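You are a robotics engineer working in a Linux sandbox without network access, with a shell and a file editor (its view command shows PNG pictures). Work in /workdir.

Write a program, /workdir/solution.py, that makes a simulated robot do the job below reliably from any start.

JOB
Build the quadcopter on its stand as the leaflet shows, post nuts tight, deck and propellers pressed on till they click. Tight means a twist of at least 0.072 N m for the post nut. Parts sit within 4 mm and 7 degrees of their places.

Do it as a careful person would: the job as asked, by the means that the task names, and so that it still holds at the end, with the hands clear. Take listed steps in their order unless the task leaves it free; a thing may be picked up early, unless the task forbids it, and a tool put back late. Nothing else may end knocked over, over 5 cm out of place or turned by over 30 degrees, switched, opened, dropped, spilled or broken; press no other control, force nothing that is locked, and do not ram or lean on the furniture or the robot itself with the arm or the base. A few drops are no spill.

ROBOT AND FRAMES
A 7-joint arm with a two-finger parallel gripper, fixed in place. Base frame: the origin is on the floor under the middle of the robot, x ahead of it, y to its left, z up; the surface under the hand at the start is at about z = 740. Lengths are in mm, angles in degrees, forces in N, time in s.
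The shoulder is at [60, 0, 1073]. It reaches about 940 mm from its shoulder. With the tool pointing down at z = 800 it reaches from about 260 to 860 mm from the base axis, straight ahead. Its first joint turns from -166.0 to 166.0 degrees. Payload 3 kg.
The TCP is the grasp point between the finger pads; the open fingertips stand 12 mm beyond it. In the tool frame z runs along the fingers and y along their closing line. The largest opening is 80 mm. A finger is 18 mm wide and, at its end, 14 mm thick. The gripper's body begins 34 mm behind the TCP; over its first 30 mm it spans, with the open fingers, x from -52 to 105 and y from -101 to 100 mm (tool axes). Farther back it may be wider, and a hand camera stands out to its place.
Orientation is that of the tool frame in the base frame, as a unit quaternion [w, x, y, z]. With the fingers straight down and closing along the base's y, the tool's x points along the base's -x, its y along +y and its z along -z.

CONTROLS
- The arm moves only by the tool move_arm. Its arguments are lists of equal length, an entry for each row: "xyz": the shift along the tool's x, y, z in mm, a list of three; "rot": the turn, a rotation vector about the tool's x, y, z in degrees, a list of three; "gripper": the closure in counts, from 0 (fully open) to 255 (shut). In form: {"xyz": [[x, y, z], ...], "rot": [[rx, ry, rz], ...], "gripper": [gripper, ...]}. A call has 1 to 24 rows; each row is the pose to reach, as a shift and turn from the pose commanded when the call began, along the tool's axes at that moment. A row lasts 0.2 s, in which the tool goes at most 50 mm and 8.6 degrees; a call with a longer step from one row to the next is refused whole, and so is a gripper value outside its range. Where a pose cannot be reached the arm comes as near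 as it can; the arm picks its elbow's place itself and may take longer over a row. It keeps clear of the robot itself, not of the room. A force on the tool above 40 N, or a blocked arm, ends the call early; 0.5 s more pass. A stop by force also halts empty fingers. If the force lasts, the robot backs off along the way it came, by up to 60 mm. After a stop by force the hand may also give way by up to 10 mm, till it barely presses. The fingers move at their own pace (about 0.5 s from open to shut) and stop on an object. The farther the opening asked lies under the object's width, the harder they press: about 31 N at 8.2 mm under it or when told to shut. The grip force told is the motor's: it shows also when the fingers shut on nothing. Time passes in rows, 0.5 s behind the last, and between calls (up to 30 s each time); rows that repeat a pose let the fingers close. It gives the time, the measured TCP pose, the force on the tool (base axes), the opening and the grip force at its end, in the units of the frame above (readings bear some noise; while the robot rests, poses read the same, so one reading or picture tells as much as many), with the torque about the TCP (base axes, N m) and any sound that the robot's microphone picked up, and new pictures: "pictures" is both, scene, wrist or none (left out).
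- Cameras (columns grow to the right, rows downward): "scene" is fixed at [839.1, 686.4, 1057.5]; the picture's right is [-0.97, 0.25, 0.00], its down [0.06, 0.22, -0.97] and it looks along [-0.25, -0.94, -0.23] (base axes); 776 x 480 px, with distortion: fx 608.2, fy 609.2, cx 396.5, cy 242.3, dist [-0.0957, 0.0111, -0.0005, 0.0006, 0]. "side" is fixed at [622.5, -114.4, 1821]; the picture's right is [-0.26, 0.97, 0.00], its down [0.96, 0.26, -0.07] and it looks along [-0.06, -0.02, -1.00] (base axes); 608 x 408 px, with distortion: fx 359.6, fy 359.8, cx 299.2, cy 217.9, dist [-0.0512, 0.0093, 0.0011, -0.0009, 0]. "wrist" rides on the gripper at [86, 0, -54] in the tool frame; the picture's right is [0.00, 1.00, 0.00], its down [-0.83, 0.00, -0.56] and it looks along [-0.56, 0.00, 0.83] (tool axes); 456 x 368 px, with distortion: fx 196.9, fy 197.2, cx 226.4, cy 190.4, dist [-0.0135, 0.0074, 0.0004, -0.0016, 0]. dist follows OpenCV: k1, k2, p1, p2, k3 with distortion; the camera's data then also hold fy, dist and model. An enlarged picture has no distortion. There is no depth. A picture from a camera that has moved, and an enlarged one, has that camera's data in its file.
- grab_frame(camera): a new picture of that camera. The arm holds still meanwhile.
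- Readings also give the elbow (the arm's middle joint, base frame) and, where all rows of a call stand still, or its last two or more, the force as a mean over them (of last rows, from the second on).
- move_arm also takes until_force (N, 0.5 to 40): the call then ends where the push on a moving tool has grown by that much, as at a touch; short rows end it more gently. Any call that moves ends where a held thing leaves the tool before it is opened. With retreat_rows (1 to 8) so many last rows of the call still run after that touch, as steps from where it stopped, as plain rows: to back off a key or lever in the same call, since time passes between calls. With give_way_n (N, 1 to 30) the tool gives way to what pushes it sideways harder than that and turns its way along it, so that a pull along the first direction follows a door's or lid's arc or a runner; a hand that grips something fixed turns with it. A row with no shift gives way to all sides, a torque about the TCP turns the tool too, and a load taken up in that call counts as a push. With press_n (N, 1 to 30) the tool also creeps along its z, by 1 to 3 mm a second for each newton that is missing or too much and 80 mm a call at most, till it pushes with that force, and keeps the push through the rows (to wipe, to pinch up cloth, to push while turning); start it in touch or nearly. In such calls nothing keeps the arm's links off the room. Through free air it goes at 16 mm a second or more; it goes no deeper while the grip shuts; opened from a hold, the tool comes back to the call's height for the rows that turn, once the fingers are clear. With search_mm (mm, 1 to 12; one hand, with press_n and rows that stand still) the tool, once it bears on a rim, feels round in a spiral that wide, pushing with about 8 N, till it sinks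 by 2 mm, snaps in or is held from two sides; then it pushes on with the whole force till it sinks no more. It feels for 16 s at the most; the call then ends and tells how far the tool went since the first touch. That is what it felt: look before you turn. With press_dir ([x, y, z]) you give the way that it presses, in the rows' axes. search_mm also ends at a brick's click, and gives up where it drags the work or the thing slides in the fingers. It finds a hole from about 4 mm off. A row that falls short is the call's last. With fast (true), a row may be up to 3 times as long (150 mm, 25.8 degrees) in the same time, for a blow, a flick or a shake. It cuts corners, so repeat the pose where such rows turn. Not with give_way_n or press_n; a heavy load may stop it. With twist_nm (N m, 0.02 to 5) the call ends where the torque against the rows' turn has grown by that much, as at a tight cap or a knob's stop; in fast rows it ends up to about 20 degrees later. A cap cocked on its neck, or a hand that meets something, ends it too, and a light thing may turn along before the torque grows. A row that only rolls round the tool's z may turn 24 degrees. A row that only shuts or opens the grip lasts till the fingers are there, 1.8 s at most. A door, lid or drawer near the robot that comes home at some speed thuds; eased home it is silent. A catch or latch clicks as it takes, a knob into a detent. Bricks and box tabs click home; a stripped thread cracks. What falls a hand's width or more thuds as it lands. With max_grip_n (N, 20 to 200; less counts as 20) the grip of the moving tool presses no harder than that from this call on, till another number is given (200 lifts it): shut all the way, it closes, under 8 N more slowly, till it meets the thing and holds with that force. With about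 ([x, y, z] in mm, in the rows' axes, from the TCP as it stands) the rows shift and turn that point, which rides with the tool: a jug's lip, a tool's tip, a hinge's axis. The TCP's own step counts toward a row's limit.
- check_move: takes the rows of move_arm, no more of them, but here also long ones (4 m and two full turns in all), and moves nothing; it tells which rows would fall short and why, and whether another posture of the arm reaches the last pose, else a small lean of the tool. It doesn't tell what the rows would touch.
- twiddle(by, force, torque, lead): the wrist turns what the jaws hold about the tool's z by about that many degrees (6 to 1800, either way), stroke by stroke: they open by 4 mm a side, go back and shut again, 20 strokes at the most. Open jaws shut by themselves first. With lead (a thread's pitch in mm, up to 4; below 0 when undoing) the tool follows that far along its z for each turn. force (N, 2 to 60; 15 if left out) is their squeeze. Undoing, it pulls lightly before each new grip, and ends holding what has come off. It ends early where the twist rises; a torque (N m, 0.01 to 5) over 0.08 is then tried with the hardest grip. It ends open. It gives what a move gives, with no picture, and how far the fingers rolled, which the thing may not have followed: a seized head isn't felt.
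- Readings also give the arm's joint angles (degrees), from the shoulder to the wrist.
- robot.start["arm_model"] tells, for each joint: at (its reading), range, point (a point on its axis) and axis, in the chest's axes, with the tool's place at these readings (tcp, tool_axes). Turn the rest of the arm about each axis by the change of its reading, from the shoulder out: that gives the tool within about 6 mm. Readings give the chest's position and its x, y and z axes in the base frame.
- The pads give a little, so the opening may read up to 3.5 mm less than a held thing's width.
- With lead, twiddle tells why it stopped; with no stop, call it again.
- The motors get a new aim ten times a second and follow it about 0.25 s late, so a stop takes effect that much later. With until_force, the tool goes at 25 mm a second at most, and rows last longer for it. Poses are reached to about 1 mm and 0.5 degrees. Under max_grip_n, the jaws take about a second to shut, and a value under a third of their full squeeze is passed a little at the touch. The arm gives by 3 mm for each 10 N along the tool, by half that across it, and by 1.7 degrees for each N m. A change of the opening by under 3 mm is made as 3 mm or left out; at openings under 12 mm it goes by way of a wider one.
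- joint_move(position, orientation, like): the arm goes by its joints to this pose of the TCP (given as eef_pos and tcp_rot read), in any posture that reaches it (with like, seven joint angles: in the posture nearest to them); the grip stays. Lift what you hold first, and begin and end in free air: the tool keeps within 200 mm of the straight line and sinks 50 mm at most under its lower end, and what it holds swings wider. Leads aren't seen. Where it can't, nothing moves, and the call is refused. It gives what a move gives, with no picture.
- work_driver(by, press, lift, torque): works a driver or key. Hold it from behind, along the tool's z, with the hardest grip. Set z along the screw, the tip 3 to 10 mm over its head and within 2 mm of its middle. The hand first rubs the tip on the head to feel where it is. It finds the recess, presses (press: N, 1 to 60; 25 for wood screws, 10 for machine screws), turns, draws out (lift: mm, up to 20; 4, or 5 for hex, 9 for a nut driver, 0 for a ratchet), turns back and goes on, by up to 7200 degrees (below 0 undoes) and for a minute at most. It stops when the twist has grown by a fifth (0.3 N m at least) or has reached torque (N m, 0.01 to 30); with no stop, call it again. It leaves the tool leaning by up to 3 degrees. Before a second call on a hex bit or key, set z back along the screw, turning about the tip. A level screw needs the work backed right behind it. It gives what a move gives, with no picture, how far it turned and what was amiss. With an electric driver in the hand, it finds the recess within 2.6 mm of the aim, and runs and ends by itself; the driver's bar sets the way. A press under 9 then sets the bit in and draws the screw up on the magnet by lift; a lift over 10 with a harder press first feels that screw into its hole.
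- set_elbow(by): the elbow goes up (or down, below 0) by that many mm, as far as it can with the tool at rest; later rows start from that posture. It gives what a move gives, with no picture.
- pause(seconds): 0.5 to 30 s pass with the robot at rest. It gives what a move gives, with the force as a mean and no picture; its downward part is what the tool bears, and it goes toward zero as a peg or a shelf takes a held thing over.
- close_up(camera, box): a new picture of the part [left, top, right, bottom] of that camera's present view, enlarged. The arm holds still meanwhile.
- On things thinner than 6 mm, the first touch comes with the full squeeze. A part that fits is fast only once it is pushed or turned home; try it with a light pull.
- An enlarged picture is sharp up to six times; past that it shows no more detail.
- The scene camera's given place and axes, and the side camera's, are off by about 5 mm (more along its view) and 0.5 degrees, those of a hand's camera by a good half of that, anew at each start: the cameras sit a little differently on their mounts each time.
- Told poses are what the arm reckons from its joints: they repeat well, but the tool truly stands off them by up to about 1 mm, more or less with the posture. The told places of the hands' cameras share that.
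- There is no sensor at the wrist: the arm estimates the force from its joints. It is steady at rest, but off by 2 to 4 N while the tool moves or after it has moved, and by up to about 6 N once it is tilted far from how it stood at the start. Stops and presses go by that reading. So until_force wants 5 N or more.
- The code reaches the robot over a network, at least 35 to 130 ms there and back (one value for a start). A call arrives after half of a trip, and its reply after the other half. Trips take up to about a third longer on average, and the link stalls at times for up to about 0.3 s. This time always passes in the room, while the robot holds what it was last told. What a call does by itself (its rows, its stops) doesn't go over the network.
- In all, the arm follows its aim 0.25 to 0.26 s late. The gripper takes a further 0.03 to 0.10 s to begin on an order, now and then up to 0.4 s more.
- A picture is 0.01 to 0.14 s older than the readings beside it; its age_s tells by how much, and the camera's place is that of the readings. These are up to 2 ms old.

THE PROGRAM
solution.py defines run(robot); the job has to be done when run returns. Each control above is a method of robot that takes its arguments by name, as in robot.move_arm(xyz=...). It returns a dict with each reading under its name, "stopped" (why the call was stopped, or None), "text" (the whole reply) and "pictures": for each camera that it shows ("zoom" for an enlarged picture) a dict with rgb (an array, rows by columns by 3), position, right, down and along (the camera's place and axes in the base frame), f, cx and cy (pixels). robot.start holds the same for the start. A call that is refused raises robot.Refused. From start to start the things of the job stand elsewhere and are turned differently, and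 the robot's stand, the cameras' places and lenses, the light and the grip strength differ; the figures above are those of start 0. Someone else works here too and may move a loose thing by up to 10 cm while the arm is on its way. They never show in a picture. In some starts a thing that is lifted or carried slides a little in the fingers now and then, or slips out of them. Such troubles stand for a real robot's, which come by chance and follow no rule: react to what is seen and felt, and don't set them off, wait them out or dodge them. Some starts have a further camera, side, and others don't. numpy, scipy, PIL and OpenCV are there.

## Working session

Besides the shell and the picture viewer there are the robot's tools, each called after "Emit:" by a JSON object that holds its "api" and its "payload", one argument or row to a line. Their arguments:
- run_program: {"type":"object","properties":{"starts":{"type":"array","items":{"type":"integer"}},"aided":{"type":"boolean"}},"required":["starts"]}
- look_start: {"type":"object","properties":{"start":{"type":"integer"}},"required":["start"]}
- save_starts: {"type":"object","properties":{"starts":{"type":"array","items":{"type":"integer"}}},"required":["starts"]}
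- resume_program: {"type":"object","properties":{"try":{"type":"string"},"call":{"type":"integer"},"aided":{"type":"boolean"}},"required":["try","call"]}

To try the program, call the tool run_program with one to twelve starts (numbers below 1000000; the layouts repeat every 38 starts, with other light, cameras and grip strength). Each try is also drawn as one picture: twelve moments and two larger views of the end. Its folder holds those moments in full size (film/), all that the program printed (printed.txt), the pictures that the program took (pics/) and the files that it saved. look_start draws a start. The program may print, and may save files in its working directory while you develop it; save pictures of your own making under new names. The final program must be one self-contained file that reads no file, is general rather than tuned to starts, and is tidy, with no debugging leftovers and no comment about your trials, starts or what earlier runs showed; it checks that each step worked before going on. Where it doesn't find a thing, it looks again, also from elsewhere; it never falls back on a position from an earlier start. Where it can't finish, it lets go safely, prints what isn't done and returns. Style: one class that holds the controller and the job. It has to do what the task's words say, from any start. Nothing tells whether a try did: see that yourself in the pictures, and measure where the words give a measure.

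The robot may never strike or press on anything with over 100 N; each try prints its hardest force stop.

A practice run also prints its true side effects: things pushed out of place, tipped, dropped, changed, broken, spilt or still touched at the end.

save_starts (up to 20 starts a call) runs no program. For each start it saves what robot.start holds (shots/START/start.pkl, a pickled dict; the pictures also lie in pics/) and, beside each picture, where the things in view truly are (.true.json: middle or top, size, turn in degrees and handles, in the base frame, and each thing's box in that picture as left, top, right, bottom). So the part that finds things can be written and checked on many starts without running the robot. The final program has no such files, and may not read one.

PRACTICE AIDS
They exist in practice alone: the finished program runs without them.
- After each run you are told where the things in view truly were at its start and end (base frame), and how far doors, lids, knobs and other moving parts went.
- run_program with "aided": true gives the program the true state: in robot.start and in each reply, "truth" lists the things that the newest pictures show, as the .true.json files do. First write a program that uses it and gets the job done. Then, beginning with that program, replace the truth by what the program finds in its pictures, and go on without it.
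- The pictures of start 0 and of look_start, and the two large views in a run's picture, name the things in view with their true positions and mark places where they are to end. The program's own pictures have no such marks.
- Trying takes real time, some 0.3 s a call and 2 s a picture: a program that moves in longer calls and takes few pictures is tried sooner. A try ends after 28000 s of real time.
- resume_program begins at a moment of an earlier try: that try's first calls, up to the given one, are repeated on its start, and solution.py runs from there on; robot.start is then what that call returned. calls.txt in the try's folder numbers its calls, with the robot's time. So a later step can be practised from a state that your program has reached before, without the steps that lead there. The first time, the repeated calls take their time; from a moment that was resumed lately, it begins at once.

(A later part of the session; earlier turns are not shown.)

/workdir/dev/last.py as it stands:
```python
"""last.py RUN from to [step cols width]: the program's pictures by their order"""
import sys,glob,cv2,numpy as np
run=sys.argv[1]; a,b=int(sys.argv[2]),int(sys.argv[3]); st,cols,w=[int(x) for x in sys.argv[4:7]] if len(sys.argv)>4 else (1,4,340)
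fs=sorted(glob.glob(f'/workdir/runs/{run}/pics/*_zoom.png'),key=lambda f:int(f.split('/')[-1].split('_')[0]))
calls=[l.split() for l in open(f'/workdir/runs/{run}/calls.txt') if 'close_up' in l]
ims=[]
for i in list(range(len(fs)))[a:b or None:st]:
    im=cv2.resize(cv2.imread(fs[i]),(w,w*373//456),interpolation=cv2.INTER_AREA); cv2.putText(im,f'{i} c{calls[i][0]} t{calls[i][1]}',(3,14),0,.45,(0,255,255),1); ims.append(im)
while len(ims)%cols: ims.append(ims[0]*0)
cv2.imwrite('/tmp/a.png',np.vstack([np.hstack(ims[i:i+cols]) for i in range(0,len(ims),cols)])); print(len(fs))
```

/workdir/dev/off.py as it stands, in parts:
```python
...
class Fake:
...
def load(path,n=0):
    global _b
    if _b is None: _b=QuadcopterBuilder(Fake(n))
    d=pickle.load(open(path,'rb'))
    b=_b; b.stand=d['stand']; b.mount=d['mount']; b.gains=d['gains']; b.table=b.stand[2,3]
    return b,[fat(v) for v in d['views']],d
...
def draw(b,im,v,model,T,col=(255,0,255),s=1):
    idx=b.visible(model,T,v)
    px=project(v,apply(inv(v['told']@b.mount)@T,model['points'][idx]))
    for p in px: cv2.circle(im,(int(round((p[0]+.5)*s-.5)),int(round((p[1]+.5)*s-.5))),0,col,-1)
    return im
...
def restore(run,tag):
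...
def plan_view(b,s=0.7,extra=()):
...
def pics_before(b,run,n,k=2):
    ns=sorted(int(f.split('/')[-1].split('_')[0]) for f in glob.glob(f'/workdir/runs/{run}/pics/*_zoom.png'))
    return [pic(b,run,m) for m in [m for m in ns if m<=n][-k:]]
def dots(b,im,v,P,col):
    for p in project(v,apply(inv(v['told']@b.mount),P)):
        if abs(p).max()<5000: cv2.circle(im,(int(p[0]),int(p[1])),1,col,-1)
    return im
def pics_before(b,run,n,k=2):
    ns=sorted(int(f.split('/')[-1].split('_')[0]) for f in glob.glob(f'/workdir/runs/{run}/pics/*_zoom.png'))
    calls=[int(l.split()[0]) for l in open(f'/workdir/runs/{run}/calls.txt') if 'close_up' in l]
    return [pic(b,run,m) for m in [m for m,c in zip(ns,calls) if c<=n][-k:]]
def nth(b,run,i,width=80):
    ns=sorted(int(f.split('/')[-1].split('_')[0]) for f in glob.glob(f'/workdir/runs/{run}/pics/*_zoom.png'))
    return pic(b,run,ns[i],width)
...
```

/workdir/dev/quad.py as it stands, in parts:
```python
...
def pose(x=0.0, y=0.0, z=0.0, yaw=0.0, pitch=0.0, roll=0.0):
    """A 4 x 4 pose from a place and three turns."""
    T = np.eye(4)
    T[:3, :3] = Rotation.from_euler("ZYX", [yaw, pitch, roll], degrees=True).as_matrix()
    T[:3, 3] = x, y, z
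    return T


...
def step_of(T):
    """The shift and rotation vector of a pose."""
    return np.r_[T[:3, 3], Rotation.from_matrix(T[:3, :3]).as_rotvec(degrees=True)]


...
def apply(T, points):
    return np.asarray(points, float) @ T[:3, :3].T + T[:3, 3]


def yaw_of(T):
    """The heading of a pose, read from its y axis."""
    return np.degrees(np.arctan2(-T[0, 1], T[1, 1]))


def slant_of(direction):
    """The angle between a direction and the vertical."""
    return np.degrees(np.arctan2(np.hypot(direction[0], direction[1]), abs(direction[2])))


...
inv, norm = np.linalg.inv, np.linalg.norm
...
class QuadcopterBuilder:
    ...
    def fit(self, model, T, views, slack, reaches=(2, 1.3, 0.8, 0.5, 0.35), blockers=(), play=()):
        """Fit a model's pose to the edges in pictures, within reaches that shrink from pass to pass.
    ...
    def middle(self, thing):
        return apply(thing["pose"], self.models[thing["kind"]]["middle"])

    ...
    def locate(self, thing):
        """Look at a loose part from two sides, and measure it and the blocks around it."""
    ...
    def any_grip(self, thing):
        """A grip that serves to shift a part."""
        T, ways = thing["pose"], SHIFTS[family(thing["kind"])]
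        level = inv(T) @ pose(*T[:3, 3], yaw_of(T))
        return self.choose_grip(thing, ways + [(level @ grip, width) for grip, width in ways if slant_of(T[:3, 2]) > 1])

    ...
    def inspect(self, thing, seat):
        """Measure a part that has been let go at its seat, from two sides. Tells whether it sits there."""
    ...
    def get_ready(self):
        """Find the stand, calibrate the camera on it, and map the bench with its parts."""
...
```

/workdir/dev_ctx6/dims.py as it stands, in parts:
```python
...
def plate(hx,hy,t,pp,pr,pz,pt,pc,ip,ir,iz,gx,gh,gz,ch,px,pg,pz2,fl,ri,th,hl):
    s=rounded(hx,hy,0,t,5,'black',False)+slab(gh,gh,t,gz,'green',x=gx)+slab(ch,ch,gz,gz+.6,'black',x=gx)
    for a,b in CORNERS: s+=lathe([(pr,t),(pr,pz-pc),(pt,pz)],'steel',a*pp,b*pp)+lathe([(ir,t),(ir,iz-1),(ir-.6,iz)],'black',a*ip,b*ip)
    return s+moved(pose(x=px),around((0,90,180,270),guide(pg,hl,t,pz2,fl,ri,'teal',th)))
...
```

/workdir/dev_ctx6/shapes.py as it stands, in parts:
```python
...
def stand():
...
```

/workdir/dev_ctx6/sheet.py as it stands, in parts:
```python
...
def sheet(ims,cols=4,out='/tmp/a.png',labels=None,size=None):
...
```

View /tmp/b.png

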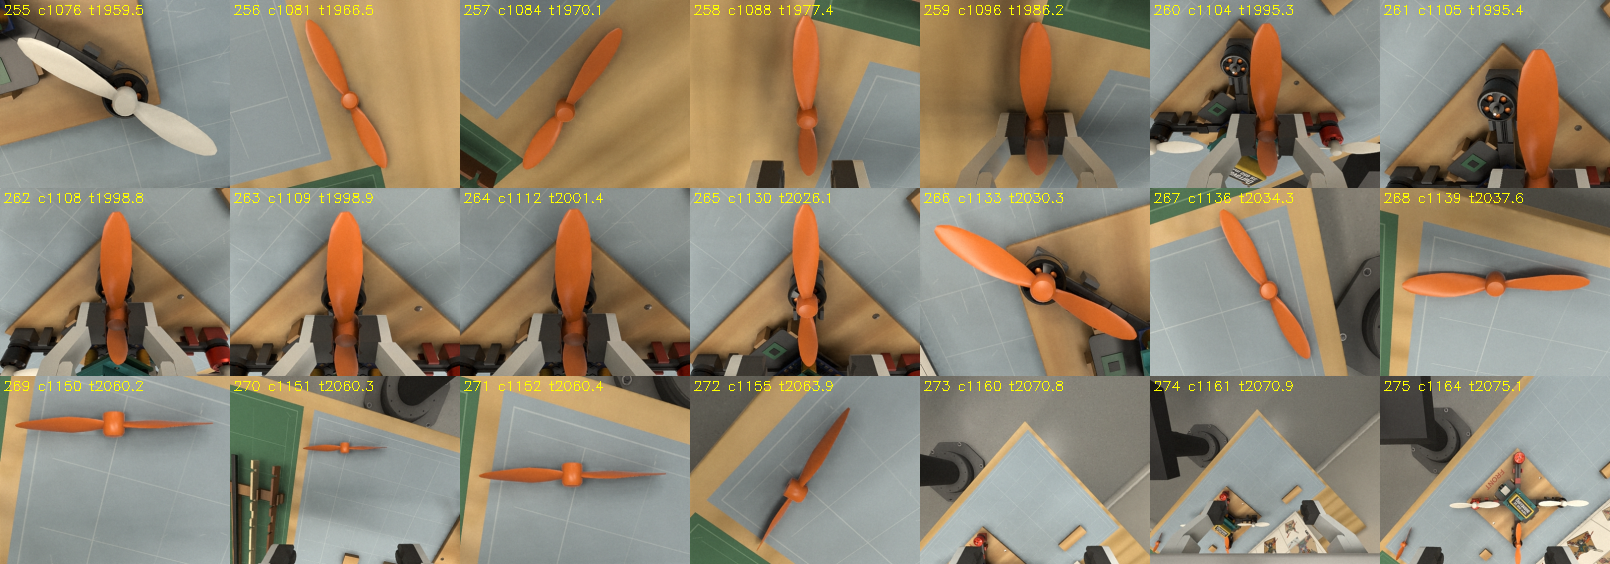

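View /tmp/a.png

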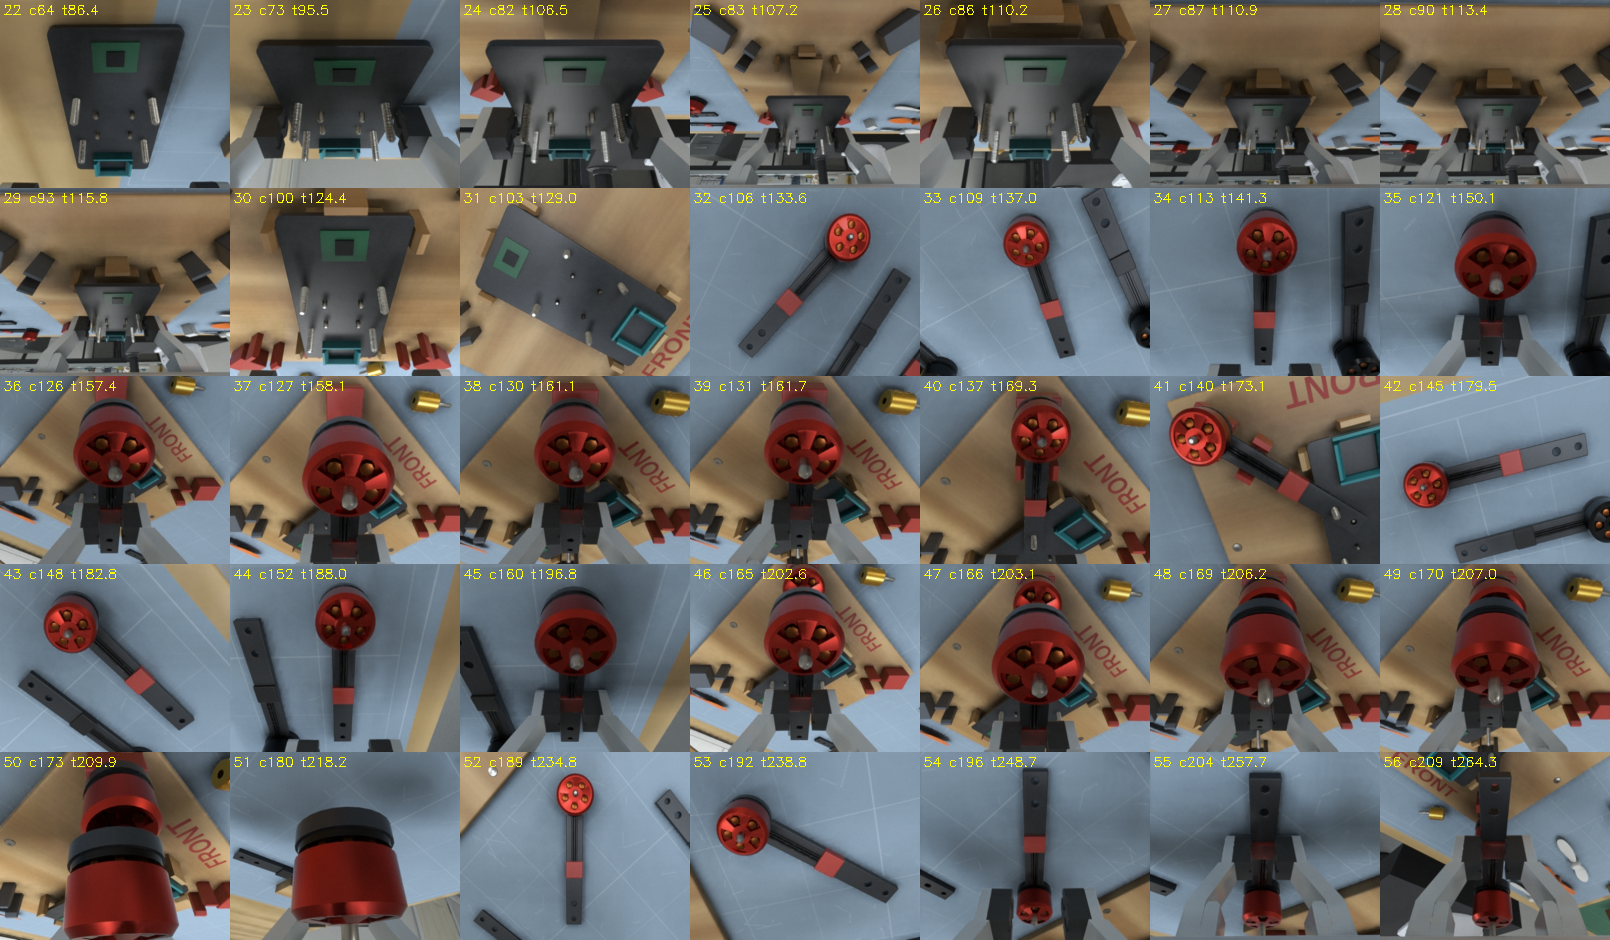

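Emit:
{"api": "save_starts", "payload": {
  "starts": [26,27,30,31,35]
}}

```text
shots/26: start.pkl, pics/000_scene.true.json, pics/000_wrist.true.json, pics/000_side.true.json
shots/27: start.pkl, pics/000_scene.true.json, pics/000_wrist.true.json, pics/000_side.true.json
shots/30: start.pkl, pics/000_scene.true.json, pics/000_wrist.true.json, pics/000_side.true.json
shots/31: start.pkl, pics/000_scene.true.json, pics/000_wrist.true.json, pics/000_side.true.json
shots/35: start.pkl, pics/000_scene.true.json, pics/000_wrist.true.json, pics/000_side.true.json
```

```bash
cd /workdir && cat > dev/replay.py <<'E'
"""offline replay of get_ready on a try's saved pictures"""
from off import *
np.set_printoptions(precision=2,suppress=True,linewidth=200)
class Replay(QuadcopterBuilder):
    def shoot(s,*a,**k):
        v=nth(s,s.run,s.i,s.width); v['reading']=v['tool']; s.tool=v['tool']; s.i+=1
        v['held']=[{**s.held,'pose':s.tool@s.held['pose']}] if s.held else []
        return v
    def travel(s,*a): pass
    def swing(s,*a): pass
    def glide(s,*a,**k): pass
    def look_down(s,*a,**k): pass
def ready(run):
    import os
    n=int(run.split('start')[1]); b=Replay(Fake(n)); b.run=run; b.i=0; f=f'/workdir/runs/{run}/state_ready.pkl'
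    if os.path.exists(f): b.__dict__.update(pickle.load(open(f,'rb'))); return b
    b.get_ready(); print('pictures used',b.i,'loose',len(b.loose))
    pickle.dump({k:getattr(b,k) for k in ('stand','table','scenery','regions','leaflet','loose','built','held','mount','gains','opening','eye')},open(f,'wb'))
    return b
def rel(b,T):
    T=inv(b.stand)@T; return f'{T[:3,3]} yaw {yaw_of(T):.1f} tilt {slant_of(T[:3,2]):.1f}'
E
```

```text
(no output)
```

```bash
cd /workdir && dev/py - <<'E'
from replay import *
b=ready('021_start26'); print(step_of(b.mount),b.table,b.stand[:3,3],yaw_of(b.stand))
b.loose=[t for t in b.loose if t['kind']!='plate']
seat=b.stand@pose(z=19.3); b.width=60.8; b.i=30; plate={'kind':'plate'}
print(b.inspect(plate,seat),step_of(inv(seat)@plate['pose'])); b.built.append(plate)
for i in (37,39):
    b.i=i; b.width=12.8; b.held=None
seat=plate['pose']@pose(yaw=45)@pose(58.15,0,3.2); m=b.models['red arm']
b.width=17.8; b.i=40; vs=[b.shoot(),b.shoot()]; ims=[]
for g in (np.eye(4),pose(z=4)):
    T,sh=b.fit(m,seat@g,vs,(2,2,2,2,2,2),(2.5,1.7,1.1,0.7,0.5),b.built); print(step_of(inv(seat)@T),sh)
    for v in vs: ims.append(draw(b,img(v,1.6).copy(),v,m,T,(0,255,0)))
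sheet(ims,4)
E
```

```text
pictures used 20 loose 18
[-2.72 -4.23  0.1  -0.52  0.11  0.16] 739.5835400755149 [458.19 285.19 739.58] -179.97477341026627
True [-0.46  0.5  -0.42 -0.28 -0.53  0.36]
[-0.78 -0.86 -0.62 -0.99  0.97 -0.47] 0.5654954312503324
[-0.32 -0.34  1.5  -1.16  0.15 -0.89] 0.48359463643118006
```

View /tmp/a.png

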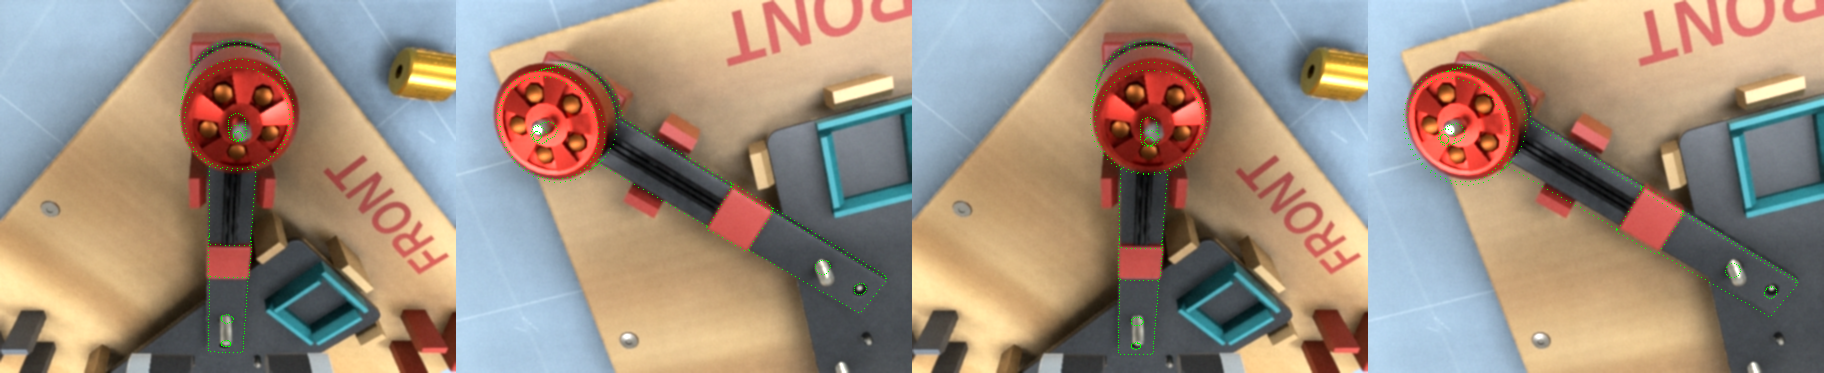

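```bash
cd /workdir && python3 - <<'E'
import glob,re,collections,numpy as np
D=collections.defaultdict(list)
for f in glob.glob('runs/017_*/log.txt')+glob.glob('runs/018_*/log.txt')+glob.glob('runs/020_*/log.txt'):
    for l in open(f):
        m=re.match(r'\[\d+ t\d+\]\s+(locate|inspect|held|base) ([a-z ]+?) (?:\[|w |True|False).*shown ([\d.]+)',l)
        if m: D[(m[1],m[2])].append((float(m[3]),f.split('/')[1][4:].replace('start','')))
for k in sorted(D):
    v=sorted(D[k]); a=np.array([x for x,_ in v]); print(f'{k[0]:8}{k[1]:17} n{len(a):4} med {np.median(a):.2f} p5 {np.percentile(a,5):.2f} low',' '.join(f'{x}({s})' for x,s in v[:5]))
E
```

```text
base    black arm         n 215 med 0.79 p5 0.65 low 0.46(2) 0.54(2) 0.54(2) 0.56(38) 0.61(20)
base    deck              n  97 med 0.90 p5 0.71 low 0.67(48) 0.69(15) 0.69(48) 0.7(48) 0.71(21)
base    plate             n1128 med 0.83 p5 0.72 low 0.52(7) 0.53(46) 0.54(46) 0.55(46) 0.57(46)
base    red arm           n 196 med 0.78 p5 0.62 low 0.57(43) 0.58(43) 0.58(43) 0.59(15) 0.6(3)
base    stand             n  97 med 0.81 p5 0.73 low 0.69(2) 0.69(7) 0.7(23) 0.72(23) 0.72(45)
held    autopilot         n  99 med 0.88 p5 0.76 low 0.68(2) 0.71(44) 0.74(2) 0.74(2) 0.75(20)
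held    battery           n 100 med 0.77 p5 0.65 low 0.57(39) 0.61(13) 0.63(44) 0.64(46) 0.65(47)
held    black arm         n 204 med 0.77 p5 0.68 low 0.63(17) 0.64(7) 0.65(7) 0.66(0) 0.66(39)
held    camera            n 115 med 0.90 p5 0.80 low 0.77(15) 0.78(21) 0.78(47) 0.78(48) 0.79(17)
held    deck              n 117 med 0.79 p5 0.68 low 0.62(38) 0.64(38) 0.64(39) 0.64(52) 0.65(3)
held    lying nut         n 365 med 0.86 p5 0.73 low 0.0(38) 0.0(42) 0.62(39) 0.63(22) 0.67(2)
held    nut               n 522 med 0.88 p5 0.76 low 0.69(41) 0.7(3) 0.71(7) 0.72(13) 0.72(13)
held    orange propeller  n 227 med 0.89 p5 0.77 low 0.21(1) 0.23(1) 0.68(47) 0.69(39) 0.71(15)
held    plate             n 130 med 0.87 p5 0.81 low 0.76(1) 0.79(19) 0.79(39) 0.79(41) 0.8(15)
held    power board       n  98 med 0.91 p5 0.76 low 0.72(52) 0.72(7) 0.73(52) 0.76(15) 0.76(15)
held    red arm           n 220 med 0.77 p5 0.67 low 0.59(7) 0.62(15) 0.63(52) 0.65(40) 0.65(40)
held    white propeller   n 241 med 0.88 p5 0.78 low 0.7(46) 0.72(2) 0.73(15) 0.73(20) 0.74(2)
inspect autopilot         n  32 med 0.91 p5 0.85 low 0.83(22) 0.85(2) 0.85(39) 0.85(40) 0.85(48)
inspect battery           n  32 med 0.85 p5 0.70 low 0.68(20) 0.69(20) 0.71(42) 0.73(22) 0.76(52)
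inspect black arm         n  64 med 0.76 p5 0.70 low 0.67(19) 0.68(7) 0.69(22) 0.7(3) 0.7(39)
inspect camera            n  32 med 0.97 p5 0.86 low 0.82(20) 0.85(46) 0.87(42) 0.91(22) 0.91(38)
inspect deck              n  32 med 0.84 p5 0.64 low 0.58(42) 0.63(43) 0.64(40) 0.69(22) 0.69(52)
inspect nut               n 128 med 0.90 p5 0.85 low 0.79(39) 0.79(42) 0.8(7) 0.81(40) 0.84(39)
inspect orange propeller  n  62 med 0.89 p5 0.76 low 0.69(44) 0.73(21) 0.76(12) 0.76(42) 0.77(15)
inspect plate             n  33 med 0.88 p5 0.82 low 0.79(2) 0.81(7) 0.82(43) 0.83(20) 0.84(39)
inspect power board       n  32 med 0.87 p5 0.83 low 0.73(20) 0.83(13) 0.83(2) 0.83(38) 0.83(52)
inspect red arm           n  66 med 0.78 p5 0.69 low 0.63(40) 0.64(2) 0.65(12) 0.69(20) 0.69(21)
inspect white propeller   n  64 med 0.86 p5 0.70 low 0.59(7) 0.61(40) 0.7(40) 0.7(42) 0.72(24)
locate  autopilot         n  34 med 0.89 p5 0.75 low 0.68(46) 0.7(43) 0.78(18) 0.82(44) 0.83(6)
locate  battery           n  35 med 0.92 p5 0.77 low 0.75(6) 0.76(23) 0.77(15) 0.8(17) 0.8(39)
locate  black arm         n  71 med 0.86 p5 0.78 low 0.67(22) 0.74(21) 0.75(42) 0.77(6) 0.78(21)
locate  camera            n  40 med 0.95 p5 0.77 low 0.72(39) 0.73(6) 0.77(23) 0.82(18) 0.85(12)
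locate  deck              n  43 med 0.83 p5 0.76 low 0.76(13) 0.76(21) 0.76(24) 0.77(12) 0.77(3)
locate  lying nut         n 281 med 0.84 p5 0.69 low 0.28(47) 0.29(38) 0.32(21) 0.36(21) 0.38(38)
locate  nut               n 130 med 0.95 p5 0.84 low 0.29(41) 0.79(17) 0.81(18) 0.81(39) 0.81(46)
locate  orange propeller  n 119 med 0.95 p5 0.77 low 0.07(1) 0.24(1) 0.32(1) 0.37(1) 0.74(1)
locate  plate             n  67 med 0.88 p5 0.82 low 0.75(14) 0.81(45) 0.81(6) 0.82(14) 0.82(17)
locate  power board       n  32 med 0.89 p5 0.82 low 0.79(19) 0.81(6) 0.82(12) 0.82(18) 0.83(39)
locate  red arm           n  82 med 0.87 p5 0.78 low 0.07(45) 0.3(45) 0.76(39) 0.76(40) 0.78(39)
locate  white propeller   n  92 med 0.95 p5 0.86 low 0.76(39) 0.82(44) 0.83(6) 0.84(21) 0.86(39)
```

```bash
cd /workdir && cat > /tmp/t5.py <<'E'
from replay import *
import re
b=ready('021_start26')
seat=b.stand@pose(z=19.3); b.width=60.8; b.i=30; plate={'kind':'plate'}; b.inspect(plate,seat); b.built.append(plate)
seat=plate['pose']@pose(yaw=45)@pose(58.15,0,3.2); m=b.models['red arm']
b.width=17.8; b.i=40; vs=[b.shoot(),b.shoot()]
def test(b,m,seat,vs,built):
    out=[]
    for R in ((2.5,1.7,1.1,0.7,0.5),(2.5,1.7,1.1,0.8)):
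        T,sh=b.fit(m,seat,vs,(2,2,2,2,2,2),R,built)
        per=[b.fit(m,T,[v],(.5,.5,.5,.3,.3,.3),R[-2:],built)[1] for v in vs]
        neg=[]
        for g in (pose(5),pose(-5),pose(y=5),pose(y=-5),pose(z=6),pose(yaw=8),pose(yaw=-8),pose(z=5,pitch=6),pose(z=5,pitch=-6),pose(9),pose(y=9),pose(z=10)):
            U,s2=b.fit(m,T@g,vs,(2,2,2,2,2,2),R,built); o=step_of(inv(T@g)@U)
            if norm(o[:2])<3 and abs(o[2])<3 and norm(o[3:])<3.5 and np.abs(step_of(inv(T)@U)).max()>2.5: neg.append(s2)
        out.append(f'{sh:.2f} per {np.round(per,2)} neg {max(neg,default=0):.2f}')
    return ' | '.join(out)
print('26',test(b,m,seat,vs,b.built))
for run in ('020_start40','020_start42','017_start2'):
    k=0
    for l in open(f'/workdir/runs/{run}/log.txt'):
        x=re.match(r'\[(\d+) t\d+\] inspect (.*?) True',l)
        if x:
            k+=1
            if k in (3,4,7,9,10,15,16,18): continue
            b=restore(run,str(k)); t=b.built[-1]; vs=pics_before(b,run,int(x[1]),2)
            print(run,t['kind'],test(b,b.models[t['kind']],t['pose'],vs,b.built[:-1]),flush=True)
E
time dev/py /tmp/t5.py
```

```text
26 0.57 per [0.44 0.68] neg 0.48 | 0.70 per [0.63 0.75] neg 0.63
020_start40 plate 0.88 per [0.87 0.88] neg 0.53 | 0.90 per [0.88 0.91] neg 0.60
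020_start40 red arm 0.74 per [0.7 0.8] neg 0.54 | 0.85 per [0.84 0.85] neg 0.64
020_start40 black arm 0.73 per [0.73 0.75] neg 0.51 | 0.80 per [0.76 0.87] neg 0.59
020_start40 power board 0.92 per [0.97 0.87] neg 0.46 | 1.00 per [1. 1.] neg 0.56
020_start40 nut 0.87 per [0.89 0.84] neg 0.89 | 0.93 per [0.92 0.94] neg 0.93
020_start40 camera 0.95 per [0.91 1.  ] neg 0.59 | 0.96 per [0.93 1.  ] neg 0.72
020_start40 autopilot 0.85 per [0.96 0.84] neg 0.59 | 0.93 per [0.98 0.91] neg 0.75
020_start40 deck 0.66 per [0.49 0.89] neg 0.52 | 0.75 per [0.93 0.97] neg 0.65
020_start40 battery 0.90 per [0.9  0.85] neg 0.70 | 0.95 per [0.99 1.  ] neg 0.73
020_start40 orange propeller 0.87 per [0.88 0.92] neg 0.33 | 0.94 per [0.92 0.96] neg 0.36
020_start42 plate 0.85 per [0.88 0.89] neg 0.52 | 0.88 per [0.89 0.9 ] neg 0.60
020_start42 red arm 0.77 per [0.72 0.84] neg 0.54 | 0.85 per [0.85 0.88] neg 0.64
020_start42 black arm 0.76 per [0.78 0.76] neg 0.55 | 0.82 per [0.79 0.83] neg 0.62
020_start42 power board 0.90 per [0.94 0.83] neg 0.49 | 0.98 per [1.   0.98] neg 0.59
020_start42 nut 0.92 per [0.91 0.92] neg 0.91 | 0.95 per [0.93 0.95] neg 0.94
020_start42 camera 0.87 per [0.95 0.97] neg 0.61 | 0.96 per [0.95 1.  ] neg 0.68
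020_start42 autopilot 0.90 per [0.96 0.89] neg 0.45 | 0.95 per [0.97 0.93] neg 0.60
020_start42 deck 0.61 per [0.48 0.85] neg 0.51 | 0.73 per [0.89 0.96] neg 0.63
020_start42 battery 0.77 per [0.71 0.83] neg 0.66 | 0.86 per [0.94 0.86] neg 0.78
020_start42 orange propeller 0.78 per [0.79 0.83] neg 0.27 | 0.86 per [0.89 0.9 ] neg 0.33
017_start2 plate 0.79 per [0.89 0.88] neg 0.49 | 0.86 per [0.89 0.9 ] neg 0.58
017_start2 red arm 0.82 per [0.77 0.85] neg 0.53 | 0.88 per [0.88 0.89] neg 0.66
017_start2 black arm 0.75 per [0.76 0.74] neg 0.51 | 0.81 per [0.8  0.83] neg 0.59
017_start2 power board 0.83 per [0.95 0.88] neg 0.54 | 0.98 per [1.   0.98] neg 0.58
017_start2 nut 0.91 per [0.88 0.88] neg 0.89 | 0.92 per [0.89 0.94] neg 0.92
017_start2 camera 0.96 per [0.96 1.  ] neg 0.63 | 0.97 per [0.96 0.99] neg 0.71
017_start2 autopilot 0.87 per [0.95 0.9 ] neg 0.46 | 0.94 per [0.98 0.92] neg 0.56
017_start2 deck 0.79 per [0.88 0.8 ] neg 0.60 | 0.89 per [0.93 0.87] neg 0.71
017_start2 battery 0.80 per [0.94 0.92] neg 0.67 | 0.91 per [0.9  0.96] neg 0.78
017_start2 orange propeller 0.89 per [0.9  0.89] neg 0.35 | 0.92 per [0.92 0.94] neg 0.37
real	0m25.653s
user	0m25.951s
sys	0m0.175s
```

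```bash
cd /workdir && cat > /tmp/t6.py <<'E'
from replay import *
b=ready('021_start27')
for t in b.loose:
    if 'prop' in t['kind']: print(t['kind'],rel(b,t['pose']))
t=max([t for t in b.loose if t['kind']=='orange propeller'],key=lambda t:(inv(b.stand)@t['pose'])[0,3])
b.loose=[t]
print('before',b.any_grip(t) is not None)
n=len(b.scenery); b.width=40; b.i=267; b.locate(t); print(rel(b,t['pose']),len(b.scenery)-n,'after',b.any_grip(t) is not None)
c=b.scenery[norm(b.scenery[:,:2]-b.middle(t)[:2],axis=1)<75]; print(np.round(apply(inv(t['pose']),c)).astype(int).tolist()[:80])
b.i=267; vs=[b.shoot(),b.shoot()]; ims=[]
for v in vs:
    im=img(v).copy(); dots(b,im,v,c,(255,0,255)); ims.append(im)
ims.append(cv2.resize(plan_view(b),(456,373)))
sheet(ims,3)
E
dev/py /tmp/t6.py
```

```text
pictures used 20 loose 18
white propeller [ 49.69 244.24  -1.96] yaw 100.1 tilt 0.8
white propeller [120.25 165.32  -1.38] yaw 66.4 tilt 0.5
orange propeller [-227.81  346.65   -1.29] yaw -76.6 tilt 4.1
orange propeller [162.   336.36  -3.19] yaw -74.3 tilt 1.4
before False
[161.1  336.83  -1.47] yaw 105.8 tilt 0.4 0 after False
[[36, -17, 11], [40, -18, 11], [12, -15, 11], [15, -16, 11], [19, -17, 11], [23, -18, 11], [27, -19, 11], [31, -20, 11], [35, -21, 11], [39, -22, 11], [7, -17, 11], [11, -18, 11], [14, -19, 11], [26, -23, 11], [37, -26, 11], [-14, -16, 11], [-10, -17, 11], [-6, -18, 11], [-2, -19, 11], [2, -20, 11], [6, -21, 11], [9, -22, 11], [21, -26, 11], [33, -29, 11], [36, -30, 11], [-15, -20, 11], [-11, -21, 11], [-7, -22, 11], [-3, -23, 11], [1, -24, 11], [5, -25, 11], [8, -26, 11], [12, -27, 11], [16, -28, 11], [20, -29, 11], [24, -30, 11], [28, -32, 11], [31, -33, 11], [35, -34, 11], [0, -28, 11], [3, -29, 11], [8, -13, 17], [12, -15, 17], [15, -16, 17], [19, -17, 17], [23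, -18, 17], [27, -19, 17], [31, -20, 17], [3, -16, 17], [7, -17, 17], [14, -19, 17], [26, -23, 17], [30, -24, 17], [-14, -16, 17], [-10, -17, 17], [-6, -18, 17], [-2, -19, 17], [2, -20, 17], [9, -22, 17], [21, -25, 17], [29, -28, 17], [-15, -20, 17], [-11, -21, 17], [-7, -22, 17], [-3, -23, 17], [1, -24, 17], [4, -25, 17], [8, -26, 17], [12, -27, 17], [16, -28, 17], [20, -29, 17], [24, -30, 17], [28, -32, 17], [0, -28, 17], [3, -29, 17], [9, -10, 25], [13, -11, 25], [17, -12, 25], [20, -13, 25], [24, -14, 25]]
```

View /tmp/a.png

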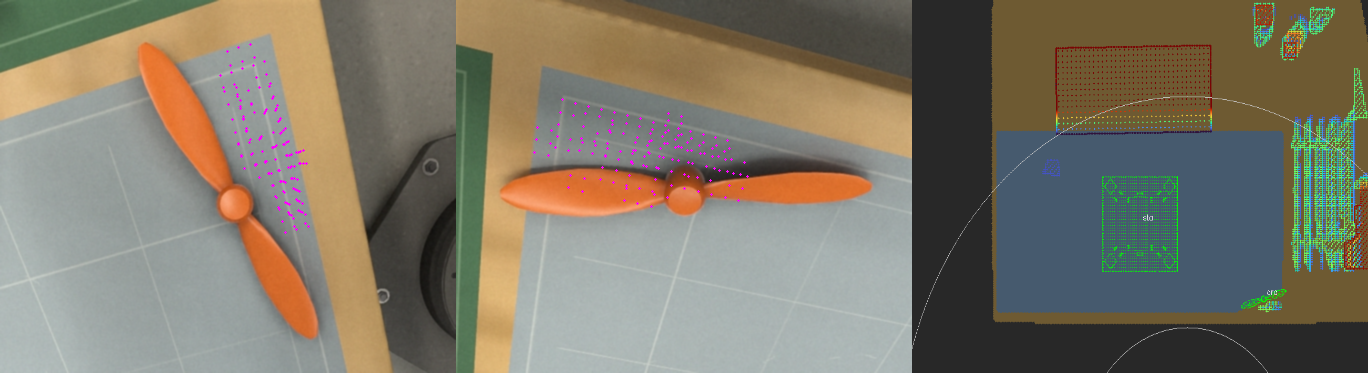

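```bash
cd /workdir; ls; wc -l dev/p*.py solution.py; diff solution.py dev/quad.py && echo same
```

```text
dev
dev_ctx4
dev_ctx5
dev_ctx6
pics
runs
shots
solution.py
solution_021.py.bak
start0
   324 dev/p1.py
   608 dev/p2.py
   109 dev/p3.py
   483 dev/p4.py
   159 dev/p5.py
    43 dev/plan.py
  1683 solution.py
  3409 total
same
```

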